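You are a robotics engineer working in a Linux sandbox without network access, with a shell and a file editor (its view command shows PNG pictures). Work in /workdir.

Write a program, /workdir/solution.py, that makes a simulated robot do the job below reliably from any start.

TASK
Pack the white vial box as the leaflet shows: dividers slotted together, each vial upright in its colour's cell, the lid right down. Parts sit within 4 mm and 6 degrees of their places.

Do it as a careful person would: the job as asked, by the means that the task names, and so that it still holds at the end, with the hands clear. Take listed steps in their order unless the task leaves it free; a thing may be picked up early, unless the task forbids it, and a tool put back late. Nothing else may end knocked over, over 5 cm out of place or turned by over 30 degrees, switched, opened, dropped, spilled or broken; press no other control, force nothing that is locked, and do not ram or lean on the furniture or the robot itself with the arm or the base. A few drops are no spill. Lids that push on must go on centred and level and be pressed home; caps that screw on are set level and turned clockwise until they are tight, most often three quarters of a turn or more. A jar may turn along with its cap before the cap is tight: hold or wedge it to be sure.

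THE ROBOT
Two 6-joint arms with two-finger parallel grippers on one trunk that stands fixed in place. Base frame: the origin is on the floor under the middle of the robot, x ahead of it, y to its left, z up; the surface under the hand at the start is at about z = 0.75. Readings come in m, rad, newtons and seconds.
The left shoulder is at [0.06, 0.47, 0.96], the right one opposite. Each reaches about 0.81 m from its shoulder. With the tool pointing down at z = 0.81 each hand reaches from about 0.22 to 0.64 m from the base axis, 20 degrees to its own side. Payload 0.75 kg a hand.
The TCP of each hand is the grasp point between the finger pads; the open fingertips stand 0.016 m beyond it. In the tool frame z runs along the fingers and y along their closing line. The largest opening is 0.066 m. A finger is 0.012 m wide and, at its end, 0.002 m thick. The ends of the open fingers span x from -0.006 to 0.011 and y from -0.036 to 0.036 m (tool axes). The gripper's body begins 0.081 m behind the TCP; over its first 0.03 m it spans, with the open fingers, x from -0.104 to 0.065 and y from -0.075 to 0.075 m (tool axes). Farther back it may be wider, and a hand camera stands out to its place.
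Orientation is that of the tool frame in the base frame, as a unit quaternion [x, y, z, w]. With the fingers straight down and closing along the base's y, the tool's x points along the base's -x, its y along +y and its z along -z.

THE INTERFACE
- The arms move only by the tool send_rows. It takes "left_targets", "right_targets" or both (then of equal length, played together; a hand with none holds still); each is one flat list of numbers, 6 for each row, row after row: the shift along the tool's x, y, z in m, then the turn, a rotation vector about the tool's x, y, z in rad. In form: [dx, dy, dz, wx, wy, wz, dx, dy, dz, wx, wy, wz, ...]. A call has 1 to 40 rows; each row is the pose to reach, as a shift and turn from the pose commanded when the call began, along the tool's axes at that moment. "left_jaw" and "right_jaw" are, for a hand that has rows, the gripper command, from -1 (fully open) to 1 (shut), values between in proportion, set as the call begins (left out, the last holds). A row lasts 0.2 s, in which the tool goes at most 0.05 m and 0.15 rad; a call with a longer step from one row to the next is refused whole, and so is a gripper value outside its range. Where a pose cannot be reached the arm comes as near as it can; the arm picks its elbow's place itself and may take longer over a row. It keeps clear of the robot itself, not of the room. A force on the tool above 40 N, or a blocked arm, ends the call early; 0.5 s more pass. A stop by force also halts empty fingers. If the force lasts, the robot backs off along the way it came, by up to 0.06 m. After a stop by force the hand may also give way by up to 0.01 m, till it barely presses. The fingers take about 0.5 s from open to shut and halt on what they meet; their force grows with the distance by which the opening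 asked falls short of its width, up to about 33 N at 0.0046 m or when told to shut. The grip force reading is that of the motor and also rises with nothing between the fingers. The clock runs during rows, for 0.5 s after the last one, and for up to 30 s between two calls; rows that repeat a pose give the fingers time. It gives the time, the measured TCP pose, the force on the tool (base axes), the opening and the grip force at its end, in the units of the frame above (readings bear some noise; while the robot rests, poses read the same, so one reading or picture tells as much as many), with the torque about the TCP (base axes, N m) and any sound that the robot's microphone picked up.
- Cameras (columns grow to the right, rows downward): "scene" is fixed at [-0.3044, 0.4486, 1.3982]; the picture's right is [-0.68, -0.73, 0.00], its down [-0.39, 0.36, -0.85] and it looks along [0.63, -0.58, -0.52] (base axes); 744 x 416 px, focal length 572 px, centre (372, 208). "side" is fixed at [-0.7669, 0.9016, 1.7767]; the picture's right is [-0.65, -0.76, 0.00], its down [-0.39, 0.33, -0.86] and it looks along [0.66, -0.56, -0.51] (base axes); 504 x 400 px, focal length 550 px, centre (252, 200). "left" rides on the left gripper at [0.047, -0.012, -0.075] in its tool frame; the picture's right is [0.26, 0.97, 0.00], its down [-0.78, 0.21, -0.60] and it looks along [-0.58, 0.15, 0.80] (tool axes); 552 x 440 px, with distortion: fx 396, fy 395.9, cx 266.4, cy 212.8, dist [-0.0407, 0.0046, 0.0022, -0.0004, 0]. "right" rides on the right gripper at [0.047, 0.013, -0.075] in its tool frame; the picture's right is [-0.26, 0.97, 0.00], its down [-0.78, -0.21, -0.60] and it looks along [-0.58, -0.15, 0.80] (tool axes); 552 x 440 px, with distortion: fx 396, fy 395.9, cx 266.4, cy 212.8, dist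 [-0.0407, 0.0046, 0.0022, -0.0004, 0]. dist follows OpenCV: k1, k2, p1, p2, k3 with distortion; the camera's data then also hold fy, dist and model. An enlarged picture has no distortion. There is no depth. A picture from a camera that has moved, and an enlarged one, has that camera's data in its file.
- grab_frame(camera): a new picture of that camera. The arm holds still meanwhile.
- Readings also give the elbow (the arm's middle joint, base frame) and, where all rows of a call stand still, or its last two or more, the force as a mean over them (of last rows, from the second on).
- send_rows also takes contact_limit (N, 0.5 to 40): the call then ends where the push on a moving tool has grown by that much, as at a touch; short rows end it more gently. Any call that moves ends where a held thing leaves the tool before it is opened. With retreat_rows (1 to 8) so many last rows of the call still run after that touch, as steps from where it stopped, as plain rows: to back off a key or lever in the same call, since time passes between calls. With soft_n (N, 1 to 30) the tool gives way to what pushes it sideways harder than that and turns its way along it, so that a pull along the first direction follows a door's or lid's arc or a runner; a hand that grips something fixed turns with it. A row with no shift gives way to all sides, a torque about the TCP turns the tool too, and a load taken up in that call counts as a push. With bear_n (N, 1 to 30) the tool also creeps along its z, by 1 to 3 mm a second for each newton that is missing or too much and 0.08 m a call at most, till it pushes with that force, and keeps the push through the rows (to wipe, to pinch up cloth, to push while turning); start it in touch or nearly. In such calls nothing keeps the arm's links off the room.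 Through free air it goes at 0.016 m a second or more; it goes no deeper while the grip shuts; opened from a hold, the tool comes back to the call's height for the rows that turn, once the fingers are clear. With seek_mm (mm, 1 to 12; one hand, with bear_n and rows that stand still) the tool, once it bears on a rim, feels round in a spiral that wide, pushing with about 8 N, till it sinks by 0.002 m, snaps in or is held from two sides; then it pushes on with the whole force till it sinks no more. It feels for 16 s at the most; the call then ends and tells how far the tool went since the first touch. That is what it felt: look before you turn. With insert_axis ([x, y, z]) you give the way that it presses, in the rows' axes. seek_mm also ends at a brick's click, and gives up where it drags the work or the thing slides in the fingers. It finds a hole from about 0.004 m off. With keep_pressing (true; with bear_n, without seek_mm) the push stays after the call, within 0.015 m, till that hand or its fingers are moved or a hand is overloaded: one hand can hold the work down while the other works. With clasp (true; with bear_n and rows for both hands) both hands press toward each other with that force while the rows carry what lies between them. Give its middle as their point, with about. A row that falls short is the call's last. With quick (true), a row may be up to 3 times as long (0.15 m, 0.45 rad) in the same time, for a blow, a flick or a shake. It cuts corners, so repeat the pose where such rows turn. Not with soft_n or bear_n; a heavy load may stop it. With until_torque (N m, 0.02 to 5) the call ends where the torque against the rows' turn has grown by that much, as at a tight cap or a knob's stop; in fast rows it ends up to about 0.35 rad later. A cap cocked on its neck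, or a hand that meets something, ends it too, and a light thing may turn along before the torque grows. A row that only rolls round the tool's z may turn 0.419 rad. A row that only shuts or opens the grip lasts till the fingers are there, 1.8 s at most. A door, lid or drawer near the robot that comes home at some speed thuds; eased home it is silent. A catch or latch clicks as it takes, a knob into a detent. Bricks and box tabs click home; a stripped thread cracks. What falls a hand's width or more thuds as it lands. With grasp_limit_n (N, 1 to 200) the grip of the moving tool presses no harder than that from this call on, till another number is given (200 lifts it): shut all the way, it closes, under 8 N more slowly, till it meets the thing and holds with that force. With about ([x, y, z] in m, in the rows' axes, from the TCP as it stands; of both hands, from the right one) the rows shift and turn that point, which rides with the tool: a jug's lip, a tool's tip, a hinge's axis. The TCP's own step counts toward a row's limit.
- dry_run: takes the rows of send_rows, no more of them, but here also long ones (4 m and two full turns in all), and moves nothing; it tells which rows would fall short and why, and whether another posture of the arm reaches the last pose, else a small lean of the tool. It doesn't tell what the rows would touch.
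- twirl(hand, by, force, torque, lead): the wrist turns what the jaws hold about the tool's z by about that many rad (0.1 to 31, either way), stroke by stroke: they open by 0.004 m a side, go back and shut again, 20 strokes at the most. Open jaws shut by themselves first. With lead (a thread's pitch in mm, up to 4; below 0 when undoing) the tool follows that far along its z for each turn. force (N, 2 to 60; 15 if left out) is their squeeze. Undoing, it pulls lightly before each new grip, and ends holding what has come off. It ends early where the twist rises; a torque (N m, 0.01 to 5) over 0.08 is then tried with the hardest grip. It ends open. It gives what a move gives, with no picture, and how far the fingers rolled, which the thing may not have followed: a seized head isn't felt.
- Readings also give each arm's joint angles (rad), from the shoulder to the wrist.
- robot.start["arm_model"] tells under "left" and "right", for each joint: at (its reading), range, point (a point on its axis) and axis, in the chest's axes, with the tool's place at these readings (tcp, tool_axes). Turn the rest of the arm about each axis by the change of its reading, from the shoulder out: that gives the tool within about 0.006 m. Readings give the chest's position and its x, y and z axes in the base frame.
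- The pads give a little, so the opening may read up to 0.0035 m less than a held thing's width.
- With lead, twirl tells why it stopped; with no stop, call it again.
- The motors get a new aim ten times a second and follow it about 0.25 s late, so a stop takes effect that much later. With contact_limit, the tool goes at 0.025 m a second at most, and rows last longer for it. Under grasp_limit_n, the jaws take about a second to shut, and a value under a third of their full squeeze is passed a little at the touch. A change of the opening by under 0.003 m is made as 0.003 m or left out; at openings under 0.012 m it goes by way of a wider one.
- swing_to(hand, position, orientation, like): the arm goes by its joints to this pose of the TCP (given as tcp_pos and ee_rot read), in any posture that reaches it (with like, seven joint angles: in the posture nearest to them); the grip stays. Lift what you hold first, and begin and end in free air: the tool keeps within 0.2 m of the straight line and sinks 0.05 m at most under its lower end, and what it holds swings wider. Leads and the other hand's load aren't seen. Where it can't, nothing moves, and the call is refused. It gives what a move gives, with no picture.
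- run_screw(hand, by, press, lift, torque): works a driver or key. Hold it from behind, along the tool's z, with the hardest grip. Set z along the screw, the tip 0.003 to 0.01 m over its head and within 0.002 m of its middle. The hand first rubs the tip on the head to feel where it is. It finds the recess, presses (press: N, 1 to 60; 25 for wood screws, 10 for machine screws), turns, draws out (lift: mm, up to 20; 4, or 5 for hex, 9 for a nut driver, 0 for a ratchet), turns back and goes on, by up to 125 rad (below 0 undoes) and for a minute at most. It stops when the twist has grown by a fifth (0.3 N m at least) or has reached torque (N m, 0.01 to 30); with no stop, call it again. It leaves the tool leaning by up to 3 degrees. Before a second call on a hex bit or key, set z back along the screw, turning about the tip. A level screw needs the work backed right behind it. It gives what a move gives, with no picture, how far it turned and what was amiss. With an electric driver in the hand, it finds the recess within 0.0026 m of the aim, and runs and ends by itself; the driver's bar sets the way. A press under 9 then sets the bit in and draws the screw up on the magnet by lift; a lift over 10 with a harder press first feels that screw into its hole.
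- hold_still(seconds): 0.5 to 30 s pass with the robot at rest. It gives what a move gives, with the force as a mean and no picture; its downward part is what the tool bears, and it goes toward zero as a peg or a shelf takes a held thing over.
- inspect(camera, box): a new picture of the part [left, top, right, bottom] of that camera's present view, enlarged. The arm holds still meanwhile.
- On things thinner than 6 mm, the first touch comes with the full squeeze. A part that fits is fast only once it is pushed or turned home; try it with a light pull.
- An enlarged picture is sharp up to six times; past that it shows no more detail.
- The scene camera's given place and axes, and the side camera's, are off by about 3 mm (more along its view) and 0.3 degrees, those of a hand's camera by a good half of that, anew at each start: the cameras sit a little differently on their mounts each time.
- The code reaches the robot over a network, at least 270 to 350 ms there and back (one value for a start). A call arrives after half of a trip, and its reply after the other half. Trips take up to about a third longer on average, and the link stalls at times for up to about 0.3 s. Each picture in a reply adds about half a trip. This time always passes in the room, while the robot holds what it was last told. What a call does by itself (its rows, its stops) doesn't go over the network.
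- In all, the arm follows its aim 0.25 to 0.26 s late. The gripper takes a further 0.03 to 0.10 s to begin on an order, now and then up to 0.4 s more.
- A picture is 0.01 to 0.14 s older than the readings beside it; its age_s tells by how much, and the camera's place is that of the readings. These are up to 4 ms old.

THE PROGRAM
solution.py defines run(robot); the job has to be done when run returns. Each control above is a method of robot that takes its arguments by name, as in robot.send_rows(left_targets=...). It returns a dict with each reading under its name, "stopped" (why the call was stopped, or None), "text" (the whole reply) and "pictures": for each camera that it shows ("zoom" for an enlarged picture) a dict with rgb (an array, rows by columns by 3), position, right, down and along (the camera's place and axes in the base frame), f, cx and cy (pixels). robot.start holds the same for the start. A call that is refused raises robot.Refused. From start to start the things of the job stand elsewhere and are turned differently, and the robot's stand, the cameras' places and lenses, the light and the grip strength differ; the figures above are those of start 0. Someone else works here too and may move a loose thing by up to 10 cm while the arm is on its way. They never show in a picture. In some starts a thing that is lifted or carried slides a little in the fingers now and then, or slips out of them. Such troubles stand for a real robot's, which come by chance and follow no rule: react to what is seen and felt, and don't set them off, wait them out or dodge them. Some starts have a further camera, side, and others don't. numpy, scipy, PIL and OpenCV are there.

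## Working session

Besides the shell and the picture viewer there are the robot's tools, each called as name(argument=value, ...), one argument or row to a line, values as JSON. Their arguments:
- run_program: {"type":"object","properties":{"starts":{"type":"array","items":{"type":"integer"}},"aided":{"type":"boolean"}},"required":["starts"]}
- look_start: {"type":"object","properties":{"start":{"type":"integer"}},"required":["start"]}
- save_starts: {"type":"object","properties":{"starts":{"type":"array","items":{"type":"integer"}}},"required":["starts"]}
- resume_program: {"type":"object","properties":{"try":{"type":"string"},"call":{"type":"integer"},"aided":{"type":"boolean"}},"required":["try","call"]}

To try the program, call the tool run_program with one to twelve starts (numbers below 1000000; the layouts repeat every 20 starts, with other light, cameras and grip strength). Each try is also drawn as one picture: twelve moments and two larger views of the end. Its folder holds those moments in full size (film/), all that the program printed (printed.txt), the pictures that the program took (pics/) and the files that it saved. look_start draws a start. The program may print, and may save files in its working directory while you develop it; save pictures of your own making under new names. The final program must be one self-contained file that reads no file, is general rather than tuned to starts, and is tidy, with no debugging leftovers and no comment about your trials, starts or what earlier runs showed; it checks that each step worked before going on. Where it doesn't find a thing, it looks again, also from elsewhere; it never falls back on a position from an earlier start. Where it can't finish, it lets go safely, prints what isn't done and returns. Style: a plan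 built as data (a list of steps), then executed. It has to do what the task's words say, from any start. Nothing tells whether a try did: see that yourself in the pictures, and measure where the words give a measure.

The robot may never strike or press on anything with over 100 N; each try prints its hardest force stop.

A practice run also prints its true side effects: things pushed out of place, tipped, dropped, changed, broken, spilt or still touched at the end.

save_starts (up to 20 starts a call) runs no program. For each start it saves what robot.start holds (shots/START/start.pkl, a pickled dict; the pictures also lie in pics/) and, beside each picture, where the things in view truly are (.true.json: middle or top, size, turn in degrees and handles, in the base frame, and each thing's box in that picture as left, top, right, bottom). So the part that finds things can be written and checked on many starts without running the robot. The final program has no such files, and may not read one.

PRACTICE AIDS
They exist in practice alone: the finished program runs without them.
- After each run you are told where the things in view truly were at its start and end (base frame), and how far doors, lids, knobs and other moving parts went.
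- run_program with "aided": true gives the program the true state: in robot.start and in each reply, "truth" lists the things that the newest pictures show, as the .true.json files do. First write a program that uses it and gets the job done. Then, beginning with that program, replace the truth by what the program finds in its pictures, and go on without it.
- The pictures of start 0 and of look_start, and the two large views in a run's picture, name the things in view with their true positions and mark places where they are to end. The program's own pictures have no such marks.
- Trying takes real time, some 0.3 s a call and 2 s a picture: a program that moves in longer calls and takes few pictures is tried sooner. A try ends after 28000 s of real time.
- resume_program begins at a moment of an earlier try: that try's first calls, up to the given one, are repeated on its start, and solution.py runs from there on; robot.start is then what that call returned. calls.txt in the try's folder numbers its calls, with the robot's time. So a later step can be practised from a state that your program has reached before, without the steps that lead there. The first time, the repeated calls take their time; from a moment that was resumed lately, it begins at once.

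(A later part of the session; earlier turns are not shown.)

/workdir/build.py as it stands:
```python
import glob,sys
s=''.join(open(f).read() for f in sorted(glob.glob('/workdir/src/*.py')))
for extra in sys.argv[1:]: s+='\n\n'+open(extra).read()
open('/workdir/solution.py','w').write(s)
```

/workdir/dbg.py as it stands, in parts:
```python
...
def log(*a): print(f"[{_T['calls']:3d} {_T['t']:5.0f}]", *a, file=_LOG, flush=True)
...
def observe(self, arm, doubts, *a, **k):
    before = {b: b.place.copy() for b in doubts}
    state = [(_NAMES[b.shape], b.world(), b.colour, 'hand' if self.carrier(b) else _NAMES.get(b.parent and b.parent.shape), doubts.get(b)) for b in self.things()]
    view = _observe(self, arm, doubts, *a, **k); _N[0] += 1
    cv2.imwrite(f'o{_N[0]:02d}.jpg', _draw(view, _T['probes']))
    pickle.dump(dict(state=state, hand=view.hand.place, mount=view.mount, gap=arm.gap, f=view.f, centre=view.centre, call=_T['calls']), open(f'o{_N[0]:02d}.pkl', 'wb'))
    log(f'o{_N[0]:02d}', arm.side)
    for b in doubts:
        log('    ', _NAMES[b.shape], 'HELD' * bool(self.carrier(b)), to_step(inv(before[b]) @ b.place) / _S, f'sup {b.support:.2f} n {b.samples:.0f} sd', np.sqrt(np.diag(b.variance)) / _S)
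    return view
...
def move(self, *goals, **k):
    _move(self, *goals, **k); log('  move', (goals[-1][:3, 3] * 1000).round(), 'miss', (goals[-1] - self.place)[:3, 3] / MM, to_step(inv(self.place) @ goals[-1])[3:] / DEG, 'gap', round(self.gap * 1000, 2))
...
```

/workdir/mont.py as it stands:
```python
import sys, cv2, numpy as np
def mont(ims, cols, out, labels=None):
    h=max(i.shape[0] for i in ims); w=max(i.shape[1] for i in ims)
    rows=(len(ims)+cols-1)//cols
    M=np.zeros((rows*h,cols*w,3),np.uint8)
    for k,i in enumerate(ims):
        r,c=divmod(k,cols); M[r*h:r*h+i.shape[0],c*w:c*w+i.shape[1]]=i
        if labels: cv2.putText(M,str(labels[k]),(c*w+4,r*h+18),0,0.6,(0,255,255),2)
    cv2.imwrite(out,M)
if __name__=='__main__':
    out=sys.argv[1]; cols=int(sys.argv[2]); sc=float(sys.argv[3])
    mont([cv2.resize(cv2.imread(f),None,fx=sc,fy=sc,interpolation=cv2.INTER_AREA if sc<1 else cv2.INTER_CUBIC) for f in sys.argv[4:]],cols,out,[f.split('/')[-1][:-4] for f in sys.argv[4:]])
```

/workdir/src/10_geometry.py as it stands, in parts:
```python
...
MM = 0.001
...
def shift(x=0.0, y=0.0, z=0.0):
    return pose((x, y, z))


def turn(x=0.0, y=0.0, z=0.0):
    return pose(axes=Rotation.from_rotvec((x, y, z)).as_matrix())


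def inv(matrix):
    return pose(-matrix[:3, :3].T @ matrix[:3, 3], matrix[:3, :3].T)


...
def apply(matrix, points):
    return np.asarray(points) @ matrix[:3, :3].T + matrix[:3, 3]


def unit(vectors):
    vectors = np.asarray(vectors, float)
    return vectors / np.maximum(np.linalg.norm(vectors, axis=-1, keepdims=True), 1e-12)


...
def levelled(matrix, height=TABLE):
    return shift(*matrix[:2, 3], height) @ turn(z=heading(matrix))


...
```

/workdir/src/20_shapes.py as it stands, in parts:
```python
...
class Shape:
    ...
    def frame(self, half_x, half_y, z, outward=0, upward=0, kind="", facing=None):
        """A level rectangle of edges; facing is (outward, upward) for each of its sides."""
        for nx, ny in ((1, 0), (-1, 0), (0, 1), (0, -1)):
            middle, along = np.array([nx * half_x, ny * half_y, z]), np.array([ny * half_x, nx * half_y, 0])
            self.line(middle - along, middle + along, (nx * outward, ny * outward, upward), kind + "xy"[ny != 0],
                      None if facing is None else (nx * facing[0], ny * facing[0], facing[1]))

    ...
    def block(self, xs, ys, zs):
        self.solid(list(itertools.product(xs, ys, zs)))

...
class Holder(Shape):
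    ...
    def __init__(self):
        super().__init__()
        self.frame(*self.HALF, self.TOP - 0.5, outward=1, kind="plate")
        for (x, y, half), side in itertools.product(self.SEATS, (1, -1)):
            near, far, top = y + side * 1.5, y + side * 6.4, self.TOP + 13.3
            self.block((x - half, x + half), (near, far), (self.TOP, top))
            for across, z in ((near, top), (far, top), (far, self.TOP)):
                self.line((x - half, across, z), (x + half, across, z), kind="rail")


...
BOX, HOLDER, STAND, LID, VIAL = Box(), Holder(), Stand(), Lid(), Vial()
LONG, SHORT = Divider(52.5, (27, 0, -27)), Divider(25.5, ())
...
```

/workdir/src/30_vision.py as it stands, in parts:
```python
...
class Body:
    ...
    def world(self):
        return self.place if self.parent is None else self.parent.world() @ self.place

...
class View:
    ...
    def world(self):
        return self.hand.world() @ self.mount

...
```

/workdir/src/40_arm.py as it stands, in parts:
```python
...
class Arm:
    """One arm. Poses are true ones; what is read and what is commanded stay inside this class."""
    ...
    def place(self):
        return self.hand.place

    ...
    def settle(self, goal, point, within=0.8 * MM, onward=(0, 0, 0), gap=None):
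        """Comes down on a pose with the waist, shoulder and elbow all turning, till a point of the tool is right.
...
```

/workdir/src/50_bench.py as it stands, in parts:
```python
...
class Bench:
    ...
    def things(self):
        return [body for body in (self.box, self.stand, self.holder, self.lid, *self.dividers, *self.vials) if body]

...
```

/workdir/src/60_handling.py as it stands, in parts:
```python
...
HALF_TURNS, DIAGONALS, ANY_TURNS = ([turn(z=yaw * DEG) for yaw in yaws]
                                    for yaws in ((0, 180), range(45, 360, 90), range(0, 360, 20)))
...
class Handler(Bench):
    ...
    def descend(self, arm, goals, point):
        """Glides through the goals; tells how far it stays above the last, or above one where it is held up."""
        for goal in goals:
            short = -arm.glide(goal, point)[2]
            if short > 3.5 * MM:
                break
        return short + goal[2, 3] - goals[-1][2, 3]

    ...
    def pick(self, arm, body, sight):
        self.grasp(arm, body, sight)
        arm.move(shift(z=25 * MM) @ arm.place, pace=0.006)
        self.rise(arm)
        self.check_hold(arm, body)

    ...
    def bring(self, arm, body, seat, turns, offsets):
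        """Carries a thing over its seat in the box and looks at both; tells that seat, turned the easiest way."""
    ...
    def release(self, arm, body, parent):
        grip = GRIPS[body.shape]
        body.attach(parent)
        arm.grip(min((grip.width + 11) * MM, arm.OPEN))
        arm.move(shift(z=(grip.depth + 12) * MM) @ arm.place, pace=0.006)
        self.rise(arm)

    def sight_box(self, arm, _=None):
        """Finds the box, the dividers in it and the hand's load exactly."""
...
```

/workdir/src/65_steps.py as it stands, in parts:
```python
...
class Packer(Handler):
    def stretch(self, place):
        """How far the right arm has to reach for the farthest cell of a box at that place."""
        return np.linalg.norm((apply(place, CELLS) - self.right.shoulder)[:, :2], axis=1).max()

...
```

View /workdir/v/a.png

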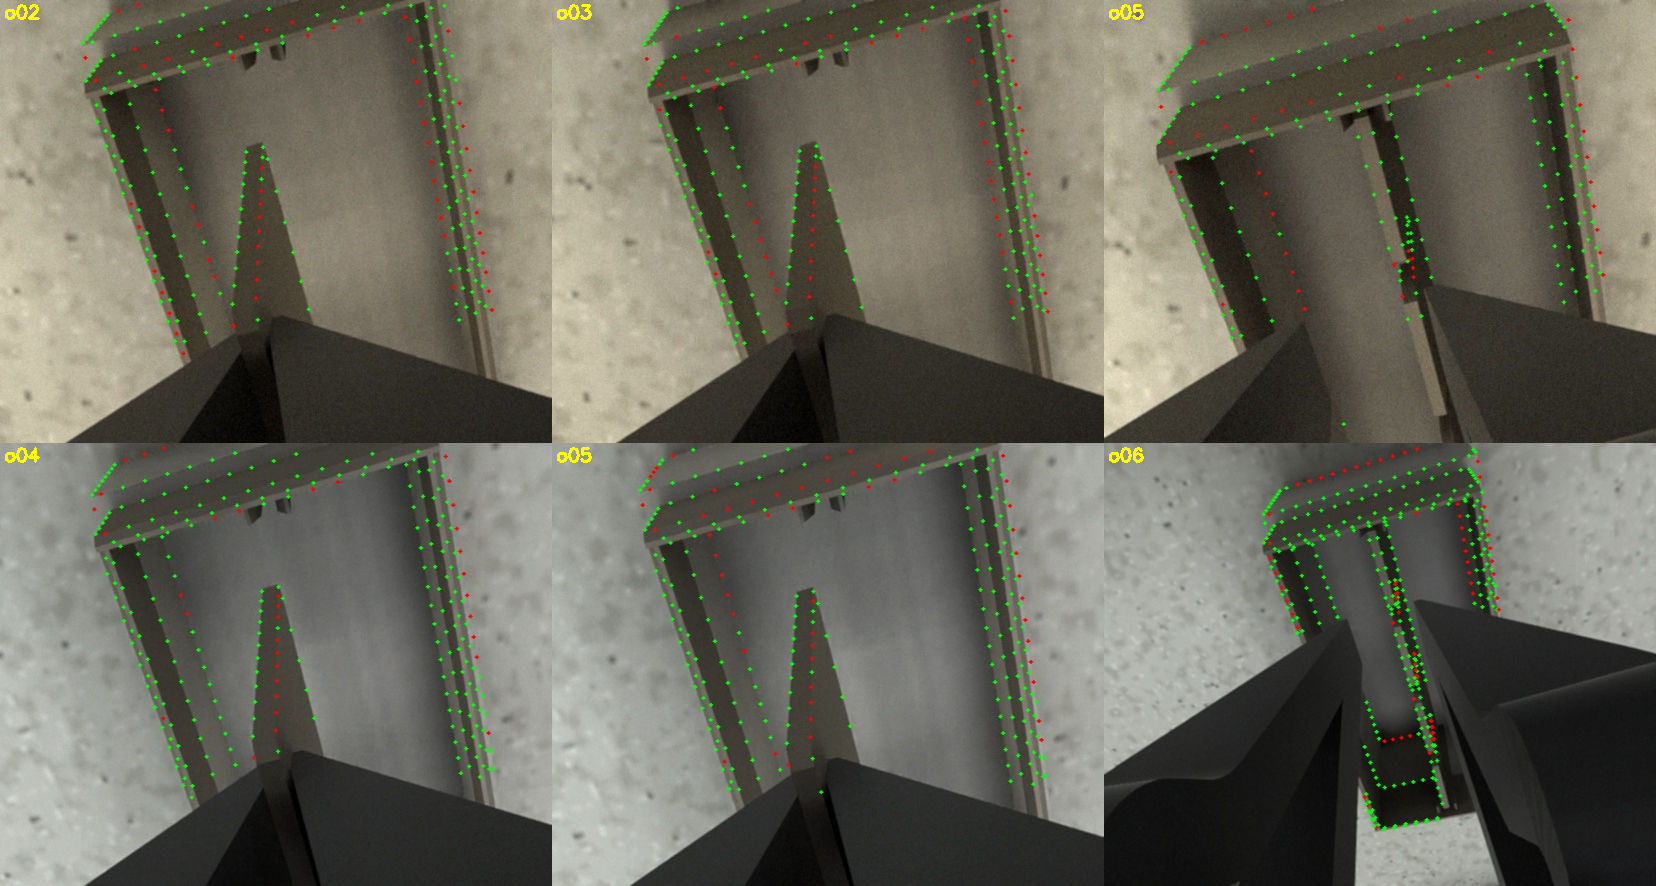

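```bash
cd /workdir && python3 - <<'E'
import re
s=open('src/20_shapes.py').read()
s=s.replace('''        self.frame(*self.HALF, self.TOP - 0.5, outward=1, kind="plate")
''','''        self.block(*((-half, half) for half in self.HALF), (0, self.TOP - 0.6))
        self.frame(*self.HALF, self.TOP - 0.5, outward=1, kind="plate")
''')
open('src/20_shapes.py','w').write(s)
E
cat > x4.py <<'E'
# extra pictures during the divider's entry
_PEEK = [None]
def peek(tag):
    self = _PEEK[0]
    if self is None: return
    arm = self.right; keep = {b: b.place.copy() for b in self.things()}
    log('PEEK', tag, 'q', (arm.joints * 1000))
    try: self.sight_box(arm)
    except Trouble as t: log(t)
    for b, p in keep.items(): b.place = p
_g2 = Arm.glide
def glide2(self, *a, **k):
    m = _g2(self, *a, **k); peek('glide'); return m
Arm.glide = glide2
_m2 = Arm.move
def move2(self, *a, **k):
    _m2(self, *a, **k); peek('move')
Arm.move = move2
_gr2 = Arm.grip
def grip2(self, *a, **k):
    _gr2(self, *a, **k); peek('grip')
Arm.grip = grip2
_enter = Packer.enter
def enter(self, *a):
    _PEEK[0] = self
    try: _enter(self, *a)
    except Trouble: _PEEK[0] = None; raise
Packer.enter = enter
_mp = make_plan
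def make_plan(): return _mp()[:3]
E
python3 build.py dbg.py x4.py
```

```text
(no output)
```

run_program(
  starts=[2,3,11,22],
)

```text
start 2: the program ran to its end; ended at 283 s after 175 calls; force stops 0; side effects: keep long is still touched; picture: runs/026_start2/film.png
truly, at the start (base frame, m): white vial box middle [0.371, -0.168, 0.778], turned -75.0 degrees; long card divider middle [0.322, -0.368, 0.78], turned -93.0 degrees; short card divider middle [0.26, -0.319, 0.78], turned -93.0 degrees; short card divider middle [0.257, -0.385, 0.78], turned -93.0 degrees; short card divider middle [0.254, -0.451, 0.78], turned -93.0 degrees; white box lid middle [0.431, -0.38, 0.78], turned -105.0 degrees; red sealed vial middle [0.372, 0.115, 0.793], turned -90.0 degrees; red sealed vial middle [0.308, 0.065, 0.793], turned -90.0 degrees; yellow sealed vial middle [0.308, 0.165, 0.793], turned -90.0 degrees; yellow sealed vial middle [0.355, -0.023, 0.789], turned 152.0 degrees; green sealed vial middle [0.216, -0.067, 0.789], turned 136.0 degrees; green sealed vial middle [0.372, 0.165, 0.793], turned -90.0 degrees; blue sealed vial middle [0.372, 0.065, 0.793], turned -90.0 degrees; blue sealed vial middle [0.308, 0.115, 0.793], turned -90.0 degrees; headspace cap middle [0.555, -0.36, 0.821], turned -90.0 degrees; headspace cap middle [0.563, -0.412, 0.821], turned -90.0 degrees
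truly, at the end (base frame, m): white vial box middle [0.371, -0.168, 0.778], turned -75.0 degrees; long card divider middle [0.371, -0.167, 0.838], turned -76.0 degrees; short card divider middle [0.26, -0.319, 0.78], turned -93.0 degrees; short card divider middle [0.257, -0.385, 0.78], turned -93.0 degrees; short card divider middle [0.254, -0.451, 0.78], turned -93.0 degrees; white box lid middle [0.432, -0.38, 0.78], turned -105.0 degrees; red sealed vial middle [0.372, 0.115, 0.793], turned -90.0 degrees; red sealed vial middle [0.308, 0.065, 0.793], turned -90.0 degrees; yellow sealed vial middle [0.308, 0.165, 0.793], turned -90.0 degrees; yellow sealed vial middle [0.355, -0.023, 0.789], turned 152.0 degrees; green sealed vial middle [0.216, -0.067, 0.789], turned 136.0 degrees; green sealed vial middle [0.372, 0.165, 0.793], turned -90.0 degrees; blue sealed vial middle [0.372, 0.065, 0.793], turned -90.0 degrees; blue sealed vial middle [0.308, 0.115, 0.793], turned -90.0 degrees; vial cap middle [0.554, -0.2, 0.782], turned -90.0 degrees; vial cap middle [0.554, -0.243, 0.782], turned -90.0 degrees
long divider: the right hand does not come to rest at its place
long divider: the right hand does not come to rest at its place
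long divider: the right hand does not come to rest at its place
long divider: the right hand does not come to rest at its place
Not done: long divider

start 3: the program ran to its end; ended at 107 s after 43 calls; force stops 0; side effects: none; picture: runs/026_start3/film.png
truly, at the start (base frame, m): white vial box middle [0.366, -0.039, 0.778], turned -94.0 degrees; long card divider middle [0.315, -0.268, 0.78], turned -96.0 degrees; short card divider middle [0.254, -0.216, 0.78], turned -96.0 degrees; short card divider middle [0.248, -0.281, 0.78], turned -96.0 degrees; short card divider middle [0.242, -0.347, 0.78], turned -96.0 degrees; white box lid middle [0.49, -0.211, 0.775], turned 91.0 degrees; red sealed vial middle [0.372, 0.215, 0.793], turned -90.0 degrees; red sealed vial middle [0.308, 0.165, 0.793], turned -90.0 degrees; yellow sealed vial middle [0.308, 0.265, 0.793], turned -90.0 degrees; yellow sealed vial middle [0.28, 0.029, 0.789], turned -179.0 degrees; green sealed vial middle [0.236, 0.064, 0.789], turned -6.0 degrees; green sealed vial middle [0.324, 0.372, 0.789], turned 143.0 degrees; blue sealed vial middle [0.372, 0.165, 0.793], turned -90.0 degrees; blue sealed vial middle [0.308, 0.215, 0.793], turned -90.0 degrees; vial stand middle [0.34, 0.19, 0.761], turned -90.0 degrees; vial box leaflet middle [0.58, 0.23, 0.883], turned -94.0 degrees
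truly, at the end (base frame, m): white vial box middle [0.422, -0.094, 0.778], turned -92.0 degrees; long card divider middle [0.315, -0.268, 0.78], turned -96.0 degrees; short card divider middle [0.254, -0.216, 0.78], turned -96.0 degrees; short card divider middle [0.248, -0.281, 0.78], turned -96.0 degrees; short card divider middle [0.242, -0.347, 0.78], turned -96.0 degrees; white box lid middle [0.49, -0.211, 0.775], turned 91.0 degrees; red sealed vial middle [0.372, 0.215, 0.793], turned -90.0 degrees; red sealed vial middle [0.308, 0.165, 0.793], turned -90.0 degrees; yellow sealed vial middle [0.308, 0.265, 0.793], turned -90.0 degrees; yellow sealed vial middle [0.28, 0.029, 0.789], turned -179.0 degrees; green sealed vial middle [0.236, 0.064, 0.789], turned -6.0 degrees; green sealed vial middle [0.324, 0.372, 0.789], turned 143.0 degrees; blue sealed vial middle [0.372, 0.165, 0.793], turned -90.0 degrees; blue sealed vial middle [0.308, 0.215, 0.793], turned -90.0 degrees; vial cap middle [0.554, -0.1, 0.782], turned -90.0 degrees; vial cap middle [0.554, -0.143, 0.782], turned -90.0 degrees
draw the box near: the box is not where it was
draw the box near: the box is not where it was
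draw the box near: the box is not where it was
draw the box near: the box is not where it was
Not done: draw the box near, long divider

start 11: the program ran to its end; ended at 126 s after 47 calls; force stops 0; side effects: keep box is still touched; picture: runs/026_start11/film.png
truly, at the start (base frame, m): white vial box middle [0.471, -0.011, 0.778], turned -96.0 degrees; long card divider middle [0.414, -0.227, 0.78], turned -98.0 degrees; short card divider middle [0.357, -0.172, 0.78], turned -98.0 degrees; short card divider middle [0.347, -0.237, 0.78], turned -98.0 degrees; short card divider middle [0.338, -0.302, 0.78], turned -98.0 degrees; white box lid middle [0.547, -0.18, 0.779], turned 35.0 degrees; red sealed vial middle [0.472, 0.265, 0.793], turned -90.0 degrees; red sealed vial middle [0.408, 0.215, 0.793], turned -90.0 degrees; yellow sealed vial middle [0.408, 0.315, 0.793], turned -90.0 degrees; yellow sealed vial middle [0.472, 0.165, 0.793], turned -90.0 degrees; green sealed vial middle [0.436, 0.124, 0.789], turned -113.0 degrees; green sealed vial middle [0.475, 0.44, 0.789], turned 3.0 degrees; blue sealed vial middle [0.472, 0.215, 0.793], turned -90.0 degrees; blue sealed vial middle [0.408, 0.265, 0.793], turned -90.0 degrees; divider holder middle [0.421, -0.248, 0.759], turned -98.0 degrees; vial stand middle [0.44, 0.24, 0.761], turned -90.0 degrees
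truly, at the end (base frame, m): white vial box middle [0.292, -0.057, 0.783], turned -97.0 degrees; long card divider middle [0.414, -0.227, 0.78], turned -98.0 degrees; short card divider middle [0.357, -0.172, 0.78], turned -98.0 degrees; short card divider middle [0.347, -0.237, 0.78], turned -98.0 degrees; short card divider middle [0.338, -0.302, 0.78], turned -98.0 degrees; white box lid middle [0.547, -0.18, 0.779], turned 35.0 degrees; red sealed vial middle [0.472, 0.265, 0.793], turned -90.0 degrees; red sealed vial middle [0.408, 0.215, 0.793], turned -90.0 degrees; yellow sealed vial middle [0.408, 0.315, 0.793], turned -90.0 degrees; yellow sealed vial middle [0.472, 0.165, 0.793], turned -90.0 degrees; green sealed vial middle [0.436, 0.124, 0.789], turned -113.0 degrees; green sealed vial middle [0.475, 0.44, 0.789], turned 3.0 degrees; blue sealed vial middle [0.472, 0.215, 0.793], turned -90.0 degrees; blue sealed vial middle [0.408, 0.265, 0.793], turned -90.0 degrees; divider holder middle [0.421, -0.248, 0.759], turned -98.0 degrees; vial stand middle [0.44, 0.24, 0.761], turned -90.0 degrees
draw the box near: it came down on something
long divider: the box is out of reach
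long divider: the box is out of reach
long divider: the box is out of reach
long divider: the box is out of reach
Not done: long divider

start 22: the program ran to its end; ended at 162 s after 93 calls; force stops 0; side effects: none; picture: runs/026_start22/film.png
truly, at the start (base frame, m): white vial box middle [0.371, -0.168, 0.778], turned -75.0 degrees; long card divider middle [0.322, -0.369, 0.78], turned -93.0 degrees; short card divider middle [0.26, -0.32, 0.78], turned -93.0 degrees; short card divider middle [0.257, -0.385, 0.78], turned -93.0 degrees; short card divider middle [0.253, -0.451, 0.78], turned -93.0 degrees; white box lid middle [0.431, -0.38, 0.78], turned -105.0 degrees; red sealed vial middle [0.372, 0.115, 0.793], turned -90.0 degrees; red sealed vial middle [0.308, 0.065, 0.793], turned -90.0 degrees; yellow sealed vial middle [0.308, 0.165, 0.793], turned -90.0 degrees; yellow sealed vial middle [0.355, -0.023, 0.789], turned 152.0 degrees; green sealed vial middle [0.216, -0.067, 0.789], turned 136.0 degrees; green sealed vial middle [0.372, 0.165, 0.793], turned -90.0 degrees; blue sealed vial middle [0.372, 0.065, 0.793], turned -90.0 degrees; blue sealed vial middle [0.308, 0.115, 0.793], turned -90.0 degrees; vial stand middle [0.34, 0.09, 0.761], turned -90.0 degrees; vial box leaflet middle [0.574, 0.084, 0.883], turned -99.0 degrees
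truly, at the end (base frame, m): white vial box middle [0.37, -0.169, 0.778], turned -75.0 degrees; long card divider middle [0.37, -0.17, 0.778], turned -75.0 degrees; short card divider middle [0.26, -0.32, 0.78], turned -93.0 degrees; short card divider middle [0.257, -0.385, 0.78], turned -93.0 degrees; short card divider middle [0.254, -0.451, 0.78], turned -93.0 degrees; white box lid middle [0.431, -0.38, 0.78], turned -105.0 degrees; red sealed vial middle [0.372, 0.115, 0.793], turned -90.0 degrees; red sealed vial middle [0.308, 0.065, 0.793], turned -90.0 degrees; yellow sealed vial middle [0.308, 0.165, 0.793], turned -90.0 degrees; yellow sealed vial middle [0.355, -0.023, 0.789], turned 152.0 degrees; green sealed vial middle [0.216, -0.067, 0.789], turned 136.0 degrees; green sealed vial middle [0.372, 0.165, 0.793], turned -90.0 degrees; blue sealed vial middle [0.372, 0.065, 0.793], turned -90.0 degrees; blue sealed vial middle [0.308, 0.115, 0.793], turned -90.0 degrees; vial cap middle [0.554, -0.243, 0.782], turned -90.0 degrees; vial cap middle [0.554, -0.301, 0.782], turned -90.0 degrees
The box is packed.
```

```bash
cd /workdir && awk '/==== draw/,0' runs/026_start3/log.txt | cut -c1-150; awk '/==== draw/,0' runs/026_start11/log.txt | cut -c1-150 | head -16
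```

```text
[ 34    83] ==== draw the box near
[ 35    97]   move [300. 340. 950.] miss [-0.5  1.9 -3.3] [0.3 0.  0.1] gap 66.0
[ 36   100]   move [362. -36. 866.] miss [0.6 1.2 0.8] [ 0.1 -0.2  0.2] gap 66.0
[ 37   100] o01 right
[ 37   100]      box  [-0.   2.8  0.4 -0.1 -0.   2.2] sup 0.06 n 268 sd [0.7 0.2 0.7 0.2 0.3 0.3]
[ 37   100] PRINT draw the box near: the box is not where it was
[ 37   100] ==== draw the box near
[ 38   102]   move [365. -36. 866.] miss [ 1.1 -0.2  0.6] [-0.  -0.1 -0. ] gap 66.0
[ 39   102] o02 right
[ 39   102]      box  [ 0.8  2.1 -0.2  0.2 -0.   0. ] sup 0.08 n 263 sd [0.7 0.2 0.7 0.2 0.3 0.3]
[ 39   102] PRINT draw the box near: the box is not where it was
[ 39   102] ==== draw the box near
[ 40   104]   move [366. -37. 866.] miss [ 0.  -1.   0.2] [ 0.   0.1 -0. ] gap 66.0
[ 41   104] o03 right
[ 41   104]      box  [-0.6  0.  -0.1  0.1  0.  -0.2] sup 0.08 n 262 sd [0.6 0.2 0.7 0.2 0.3 0.3]
[ 41   104] PRINT draw the box near: the box is not where it was
[ 41   104] ==== draw the box near
[ 42   106]   move [367. -36. 866.] miss [-0.3 -0.3 -0.5] [ 0.1  0.1 -0.1] gap 66.0
[ 43   106] o04 right
[ 43   106]      box  [-0.5 -0.3 -0.   0.1 -0.  -0.1] sup 0.08 n 245 sd [0.7 0.2 0.8 0.2 0.3 0.3]
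[ 43   106] PRINT draw the box near: the box is not where it was
[ 43   106] PRINT Not done: draw the box near, long divider
[ 43   106] cpu 48.248284561
[ 34    83] ==== draw the box near
[ 35   101]   move [300. 340. 950.] miss [ 1.1  1.8 -5. ] [ 0.3  0.5 -0.3] gap 66.0
[ 36   104]   move [473. -62. 862.] miss [ 0.1  1.1 -2.8] [ 0.  -0.2  0.5] gap 66.0
[ 37   104] o01 right
[ 37   104]      box  [ 0.4 -1.   0.9  0.4 -0.  -0.2] sup 0.83 n 203 sd [0.1 0.1 0.2 0.1 0.2 0.1]
[ 38   107]   move [477. -50. 838.] miss [-0.5 -0.9 -3.2] [ 0.4 -0.1  0.4] gap 66.0
[ 39   108]   glide z 67.4 miss [-0.9  0.1 -0.5] rot [ 0.3 -0.1  0.3] F [1.3 1.3 2.6]
[ 40   110]   glide z 60.6 miss [ 0.5 -0.5 -0.7] rot [ 0.3 -0.1  0.4] F [1.  1.5 2. ]
[ 41   112]   glide z 48.0 miss [ 2.1 -1.1  1.4] rot [-0.1 -0.4  0.1] F [2.1 1.  2.6]
[ 42   113]   glide z 40.4 miss [ 2.9 -0.6  1.4] rot [-0.3 -0.2  0.3] F [-1.7 -1.9  1.8]
[ 43   115]   grip 0 -> 55.0 7.5
[ 45   123]   move [294. -96. 807.] miss [-0.6 -0.6  0.4] [ 0.  -0.3  0.5] gap 55.0
[ 46   124]   glide z 4.3 miss [ 0.1  0.3 -1.3] rot [ 0.1 -0.4  0.3] F [ 4.3  3.8 -3.7]
[ 47   125]   glide z 4.9 miss [-1.  -2.  -5.9] rot [ 0.5 -0.8  0.1] F [1.6 2.  0.4]
[ 47   125] PRINT draw the box near: it came down on something
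[ 47   125] ==== draw the box near
```

```bash
cd /workdir && awk '/==== long/,0' runs/026_start22/log.txt | sed 's/ sup.*//' | cut -c8-130 | grep -v "right$" | tail -n +11 | head -75
```

```text
106]   grip 0 -> 0.8 33.4
108]   move [ 326. -408.  834.] miss [-0.1  0.6 -1.4] [-0.1 -0.2  0.3] gap 0.8
110]   move [ 326. -409.  906.] miss [ 0.8 -1.5 -0.6] [-0.5  0.3  0.4] gap 0.8
112]   move [ 389. -208.  905.] miss [ 0.8 -0.5 -2.5] [ 0.2 -0.1  0. ] gap 0.8
112]      box  [-1.   1.3  0.4 -0.1  0.2 -0. ]
112]      long HELD [-1.1 -0.1 -0.   0.  -0.3  0.2]
114]   move [ 389. -201.  879.] miss [-0.6 -0.8  0. ] [ 0.2 -0.2 -0.1] gap 0.8
114] PEEK move q [  698.4   353.6  1713.     16.3  1080.8 -1153.1]
114]      box  [ 0.3  0.3  0.4 -0.1  0.1 -0. ]
114]      long HELD [ 0.  -0.  -0.1 -0.  -0.   0. ]
116]   glide z 65.5 miss [0.8 2.4 0.7] rot [ 0.1 -0.2 -0.2] F [-0.1  0.5  2. ]
116] PEEK glide q [  688.4   354.4  1741.1    16.5  1052.  -1163.6]
116]      box  [-0.2  0.1  0.5 -0.1  0.2 -0. ]
116]      long HELD [ 0.  -0.  -0.1 -0.   0.   0. ]
118]   glide z 61.2 miss [ 1.1  2.2 -2. ] rot [ 0.1 -0.2 -0.2] F [0.  0.8 2.1]
118] PEEK glide q [  682.7   358.2  1751.6    16.6  1037.8 -1169.6]
118]      box  [-0.   0.2  0.4 -0.   0.2 -0. ]
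118]      long HELD [ 0.  -0.  -0.1 -0.  -0.   0. ]
121]   move [ 389. -201.  879.] miss [-0.6  0.3 -1. ] [ 0.  -0.2 -0.2] gap 0.8
121] PEEK move q [  697.1   348.6  1717.2    14.6  1079.2 -1152.4]
121]      box  [ 0.   0.2  0.5 -0.   0.1 -0. ]
121]      long HELD [ 0.  -0.  -0.1 -0.  -0.   0. ]
123]   glide z 66.4 miss [ 0.3  2.  -0.2] rot [-0.  -0.2 -0.2] F [0.4 1.2 2.2]
123] PEEK glide q [  689.2   353.2  1739.6    14.8  1052.3 -1161.9]
123]      box  [ 0.   0.3  0.5 -0.1  0.2 -0. ]
123]      long HELD [ 0.  -0.  -0.1 -0.  -0.   0. ]
124]   glide z 59.0 miss [0.4 1.9 0.2] rot [-0.1 -0.3 -0.3] F [0.1 0.8 2.8]
124] PEEK glide q [  684.4   361.9  1754.1    12.7  1028.7 -1164.7]
124]      box  [-0.2  0.2  0.5 -0.1  0.2  0. ]
124]      long HELD [ 0. -0. -0. -0. -0.  0.]
127]   move [ 389. -201.  879.] miss [0.8 1.  0. ] [-0. -0. -0.] gap 0.8
127] PEEK move q [  696.6   344.8  1727.2    17.4  1071.6 -1157.1]
127]      box  [ 0.1  0.5  0.4 -0.   0.1 -0. ]
127]      long HELD [ 0.  -0.  -0.1 -0.  -0.   0. ]
129]   glide z 66.7 miss [ 0.8  1.4 -0.5] rot [-0.  -0.  -0.1] F [0.  0.6 2.8]
129] PEEK glide q [  689.7   351.3  1741.6    17.6  1050.8 -1164.4]
129]      box  [ 0.1  0.3  0.3 -0.1  0.2 -0. ]
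129]      long HELD [ 0.  -0.  -0.1 -0.   0.   0. ]
130]   glide z 60.1 miss [ 1.   1.5 -0.9] rot [-0.1 -0.1 -0.1] F [0.  1.  0.5]
130] PEEK glide q [  683.3   358.6  1755.3    17.8  1029.9 -1171.2]
130]      box  [ 0.1  0.1  0.5 -0.1  0.2 -0. ]
130]      long HELD [ 0. -0. -0. -0. -0.  0.]
133]   move [ 389. -201.  879.] miss [-0.6 -0.5  0.6] [ 0.1 -0.2 -0.1] gap 0.8
133] PEEK move q [  698.7   353.7  1715.1    14.1  1078.1 -1151.7]
133]      box  [ 0.1  0.4  0.4 -0.   0.1 -0. ]
133]      long HELD [ 0.  -0.  -0.1 -0.  -0.   0. ]
135]   glide z 66.7 miss [ 0.8  0.4 -0.5] rot [-0.  -0.2 -0.1] F [0.5 0.1 2. ]
135] PEEK glide q [  692.9   354.1  1737.     14.8  1054.  -1159.8]
135]      box  [-0.  -0.   0.6 -0.   0.2  0. ]
135]      long HELD [ 0. -0. -0.  0. -0.  0.]
137]   glide z 59.9 miss [ 1.6  3.8 -0.7] rot [ 0.  -0.3 -0.1] F [0.8 0.8 0.6]
137] PEEK glide q [  681.7   356.2  1759.9    14.4  1031.1 -1171.1]
137]      box  [-0.   0.2  0.3 -0.1  0.2  0. ]
137]      long HELD [ 0.  -0.  -0.1 -0.   0.   0. ]
139]   move [ 389. -201.  879.] miss [-0.6  0.3  0.1] [-0.   0.1 -0. ] gap 0.8
139] PEEK move q [  695.    348.4  1721.7    20.1  1072.  -1160. ]
139]      box  [ 0.3  0.2  0.5 -0.   0.1 -0. ]
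139]      long HELD [ 0.  -0.  -0.1 -0.  -0.   0. ]
141]   glide z 66.5 miss [ 0.7  1.8 -0.3] rot [-0.1  0.1  0.1] F [-0.1  0.4  2.1]
141] PEEK glide q [  687.3   349.9  1744.5    20.4  1047.8 -1171. ]
141]      box  [-0.1  0.   0.5 -0.1  0.2 -0. ]
141]      long HELD [ 0.  -0.  -0.1 -0.  -0.   0. ]
143]   glide z 59.1 miss [0.9 1.4 0.1] rot [-0.1  0.1  0. ] F [0.  0.7 2.1]
143] PEEK glide q [  682.1   359.5  1757.7    20.6  1025.1 -1176.7]
143]      box  [-0.3  0.   0.4 -0.1  0.2  0. ]
143]      long HELD [ 0.  -0.  -0.1 -0.  -0.   0. ]
145]   glide z 48.5 miss [ 1.   0.1 -2.3] rot [-0.1  0.  -0. ] F [-1.1 -0.4  2. ]
145] PEEK glide q [  673.    373.8  1776.     21.1   992.7 -1186.6]
145]      box  [ 1.6  0.2  0.6 -0.   0.2 -0.1]
145]      long HELD [-0. -0. -0. -0.  0.  0.]
148]   move [ 390. -207.  840.] miss [-0.9 -0.6  0.2] [ 0.1 -0.1 -0.1] gap 0.8
148] PEEK move q [  708.    425.5  1745.2   -44.4   998.5 -1114.4]
148]      box  [-1.6  1.6  0.2 -0.1  0.2 -0.2]
148]      long HELD [ 0.  -0.  -0.  -0.  -0.1  0. ]
150]   glide z 24.7 miss [ 1.1  0.7 -1.2] rot [ 0. -0.  0.] F [ 0.5 -0.1  2.2]
```

```bash
cd /workdir && awk '/==== long/,0' runs/026_start2/log.txt | sed 's/ sup.*//' | cut -c8-130 | grep -v "right$" | grep -v HELD| tail -n +11 | head -40
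```

```text
130]   grip 0 -> 1.0 29.4
132]   move [ 327. -409.  835.] miss [ 0.2 -1.1 -1.8] [-0.2  0.1 -0. ] gap 1.0
134]   move [ 327. -408.  905.] miss [ 0.7 -0.8 -1.8] [-0.4  0.1 -0.1] gap 1.0
136]   move [ 389. -207.  904.] miss [ 1.7 -1.5 -1. ] [0.2 0.1 0.2] gap 1.0
136]      box  [ 0.2  1.8  0.9 -0.1  0.3  0.1]
139]   move [ 390. -204.  879.] miss [-1.1  0.5 -0.7] [-0.3 -0.1 -0. ] gap 1.0
139] PEEK move q [  679.4   341.4  1734.7    25.3  1057.3 -1181. ]
139]      box  [ 0.1  0.1  0.8 -0.1  0.3  0. ]
141]   glide z 67.0 miss [ 2.1 -0.3 -0.4] rot [-0.3 -0.1 -0.2] F [-0.2  1.   2.2]
141] PEEK glide q [  679.6   343.5  1759.3    25.7  1030.5 -1178.8]
141]      box  [ 0.2 -0.1  0.6 -0.1  0.4  0. ]
143]   glide z 60.7 miss [ 2.9 -2.1 -1.1] rot [-0.2 -0.2 -0.1] F [0.1 0.5 1.2]
143] PEEK glide q [  678.1   353.7  1767.4    25.4  1014.3 -1183.3]
143]      box  [ 0.4  0.1  0.7 -0.1  0.4  0. ]
146]   move [ 390. -204.  879.] miss [ 0.3 -0.5 -1.7] [-0.1 -0.2 -0. ] gap 1.0
146] PEEK move q [  683.6   340.4  1732.1    24.1  1064.7 -1176. ]
146]      box  [ 0.3 -0.   0.8 -0.1  0.3 -0. ]
148]   glide z 66.3 miss [3.1 0.3 0.3] rot [-0.1 -0.2 -0.1] F [0.6 0.7 1.5]
148] PEEK glide q [  680.5   344.4  1760.6    24.5  1032.3 -1180.1]
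148]      box  [ 0.3 -0.1  0.7 -0.1  0.4  0. ]
150]   glide z 59.4 miss [ 2.  -1.2  0.2] rot [-0.1 -0.2 -0. ] F [0.5 1.  1.8]
150] PEEK glide q [  675.3   357.7  1765.9    24.8  1013.8 -1187.4]
150]      box  [ 0.2 -0.2  0.7 -0.1  0.4  0. ]
153]   move [ 390. -204.  879.] miss [-1.8  0.4 -1. ] [-0.  -0.1 -0. ] gap 1.0
153] PEEK move q [  678.1   345.2  1727.5    26.3  1065.1 -1182.7]
153]      box  [ 0.2  0.1  0.7 -0.1  0.3  0. ]
155]   glide z 66.3 miss [3.  1.  0.3] rot [ 0.1 -0.4 -0.1] F [2.  0.5 1.4]
155] PEEK glide q [  679.5   346.   1758.     23.3  1037.1 -1180.4]
155]      box  [ 0.3 -0.1  0.7 -0.1  0.4  0. ]
157]   glide z 60.5 miss [ 3.2 -2.2 -0.9] rot [-0.  -0.3 -0.1] F [0.8 1.6 2.6]
157] PEEK glide q [  679.1   356.3  1763.9    24.2  1019.  -1181.6]
157]      box  [ 0.4 -0.   0.6 -0.1  0.4  0. ]
159]   move [ 390. -204.  879.] miss [ 0.4  0.  -1.4] [-0.4 -0.1 -0. ] gap 1.0
159] PEEK move q [  683.1   336.3  1740.1    23.6  1054.4 -1176.5]
159]      box  [ 0.4  0.   0.7 -0.1  0.3  0. ]
162]   glide z 66.5 miss [ 1.8 -1.   0.1] rot [-0.4 -0.1 -0.1] F [0.  0.4 1.8]
162] PEEK glide q [  681.4   344.5  1759.7    24.   1026.7 -1179. ]
162]      box  [ 0.2  0.3  0.7 -0.1  0.3  0. ]
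164]   glide z 60.6 miss [ 2.7 -0.6 -1. ] rot [-0.5 -0.1 -0.1] F [0.  0.5 2.9]
164] PEEK glide q [  675.6   348.6  1776.     24.4  1006.4 -1185.4]
```

```bash
cd /workdir && awk '/==== long/,0' runs/026_start22/log.txt | sed 's/ sup.*//' | cut -c8-130 | grep -v "right$" | grep -v HELD | tail -n 24; python3 mont.py v/a.png 3 0.8 runs/026_start3/o01.jpg runs/026_start3/film/*{05,07,09,11}* 2>&1 | tail -1; ls runs/026_start3/film; sed -n 30,45p runs/026_start3/calls.txt | cut -c1-120
```

```text
150] PEEK glide q [  708.9   438.1  1766.6   -45.    962.5 -1114.7]
150]      box  [-1.6  0.1  0.5 -0.1  0.2 -0.2]
152]   glide z 13.8 miss [ 1.4  1.4 -0.3] rot [-0.  -0.1 -0. ] F [1.5 0.4 2.3]
152] PEEK glide q [  708.6   458.   1777.    -46.    932.2 -1113.3]
152]      box  [-0.8 -0.5  0.7 -0.1  0.2 -0.1]
154]   glide z 3.5 miss [1.9 1.9 1. ] rot [-0.  -0.1  0.1] F [-0.4  0.   2.1]
154] PEEK glide q [  708.8   477.3  1786.3   -47.1   903.6 -1114.2]
154]      box  [-0.9 -0.7  0.6 -0.1  0.2 -0.1]
156]   grip 13.1 -> 12.8 0.1
156] PEEK grip q [  708.8   478.   1787.2   -47.1   902.  -1114.1]
156]      box  [-0.9 -0.6  0.6 -0.1  0.2 -0.1]
156]      long  [-0.  -0.3  0.   0.3 -0.   0.1]
158]   move [ 389. -207.  831.] miss [-0.4 -0.6  0.2] [-0.1 -0.2 -0. ] gap 12.8
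158] PEEK move q [  714.2   440.   1759.4   -52.3   968.9 -1105.4]
158]      box  [-0.5 -1.   0.5 -0.1  0.3 -0.1]
158]      long  [ 0.  -0.2  0.1  0.3  0.1  0.1]
160]   move [ 390. -204.  866.] miss [ 0.1 -0.1  0.2] [-0.1 -0.1  0.1] gap 12.8
160] PEEK move q [  716.7   381.2  1719.5   -51.4  1067.1 -1107.7]
160]      box  [-0.3 -0.5  0.  -0.   0.2 -0.1]
160]      long  [-0.  -0.4  0.   0.2 -0.   0.1]
160]      box  [-0.3 -0.6  0.  -0.1  0.2 -0.1]
160]      long  [-0.   0.2 -0.  -0.1 -0.  -0. ]
160] PRINT The box is packed.
160] cpu 83.678441146
00_0s.png
01_6s.png
02_12s.png
03_45s.png
04_52s.png
05_60s.png
06_66s.png
07_74s.png
08_83s.png
09_97s.png
10_102s.png
11_107s.png
30 74.1 s inspect
31 78.2 s swing_to
32 78.5 s inspect
33 82.6 s swing_to
34 82.9 s inspect
35 96.9 s send_rows
36 99.8 s send_rows
37 100.1 s inspect
38 102.0 s send_rows
39 102.4 s inspect
40 104.3 s send_rows
41 104.6 s inspect
42 106.5 s send_rows
43 106.8 s inspect
```

```bash
cd /workdir
cat > x4.py <<'E'
# repeated entries of the long divider
def put_down(self, arm, body, place):
    goal = place @ inv(body.place)
    arm.move(shift(z=-2 * MM) @ goal, pace=0.002)
    self.release(arm, body, None)
    body.place = levelled(body.place)
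Handler.put_down = put_down
def trial(self):
    arm = self.right
    card = next(c for c in self.dividers if c.shape is LONG)
    self.pick(arm, card, self.sight_card)
    held0 = card.place.copy()
    for k in range(14):
        rise, gap0, depth1 = [(6.2, 1.2, 10), (10, 2.3, 14)][k % 2]
        card.place = held0.copy()
        seat = self.bring(arm, card, shift(z=BOX.FLOOR * MM), HALF_TURNS, [np.eye(4)])
        half, held, frame = card.shape.half, inv(card.place), self.box.place @ seat
        inward = frame[:3, 0] @ unit((arm.shoulder - frame[:3, 3]) * (1, 1, 0))
        end, slope, rim = np.sign(inward), 0.5 - 0.15 * abs(inward), (BOX.TOP - BOX.FLOOR) * MM
        corner = apply(card.place, (end * half, 0, 0))
        def dipped(depth):
            return (frame @ shift(end * (half - gap0 * MM + slope * depth), 0, rim - depth)
                    @ turn(y=end * rise / 2 * MM / half) @ shift(-end * half) @ held)
        def corners():
            return (apply(inv(self.box.place @ seat) @ card.world(), [(end * half, 0, 0), (-end * half, 0, 0)]) / MM * (end, 1, 1) + (0, 0, 3.1)).ravel()
        try: arm.settle(dipped(-3 * MM), corner, 1 * MM, end * frame[:3, 0])
        except Trouble as t: log('RES settle failed'); continue
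        before = corners()
        short = self.descend(arm, [dipped(depth1 * MM)], corner)
        read = corners(); F = _T['last']['right_ft_force']
        try: self.sight_box(arm)
        except Trouble: pass
        log('RES', k % 2, 'FAIL' if short > 3.5 * MM else 'ok  ', 'end', end, 'start', before, 'read', read, 'seen', corners(), 'Fz', F[2], f'o{_N[0]:02d}')
        if k % 4 == 3:
            arm.move(shift(z=15 * MM) @ arm.place, pace=0.005); self.rise(arm)
            if self.stretch(self.box.place) > 0.55: break
        else: arm.move(shift(z=15 * MM) @ arm.place, pace=0.005)
_mp = make_plan
def make_plan(): return _mp()[:2] + [('trial', trial, ())]
E
python3 build.py dbg.py x4.py
```

```text
(no output)
```

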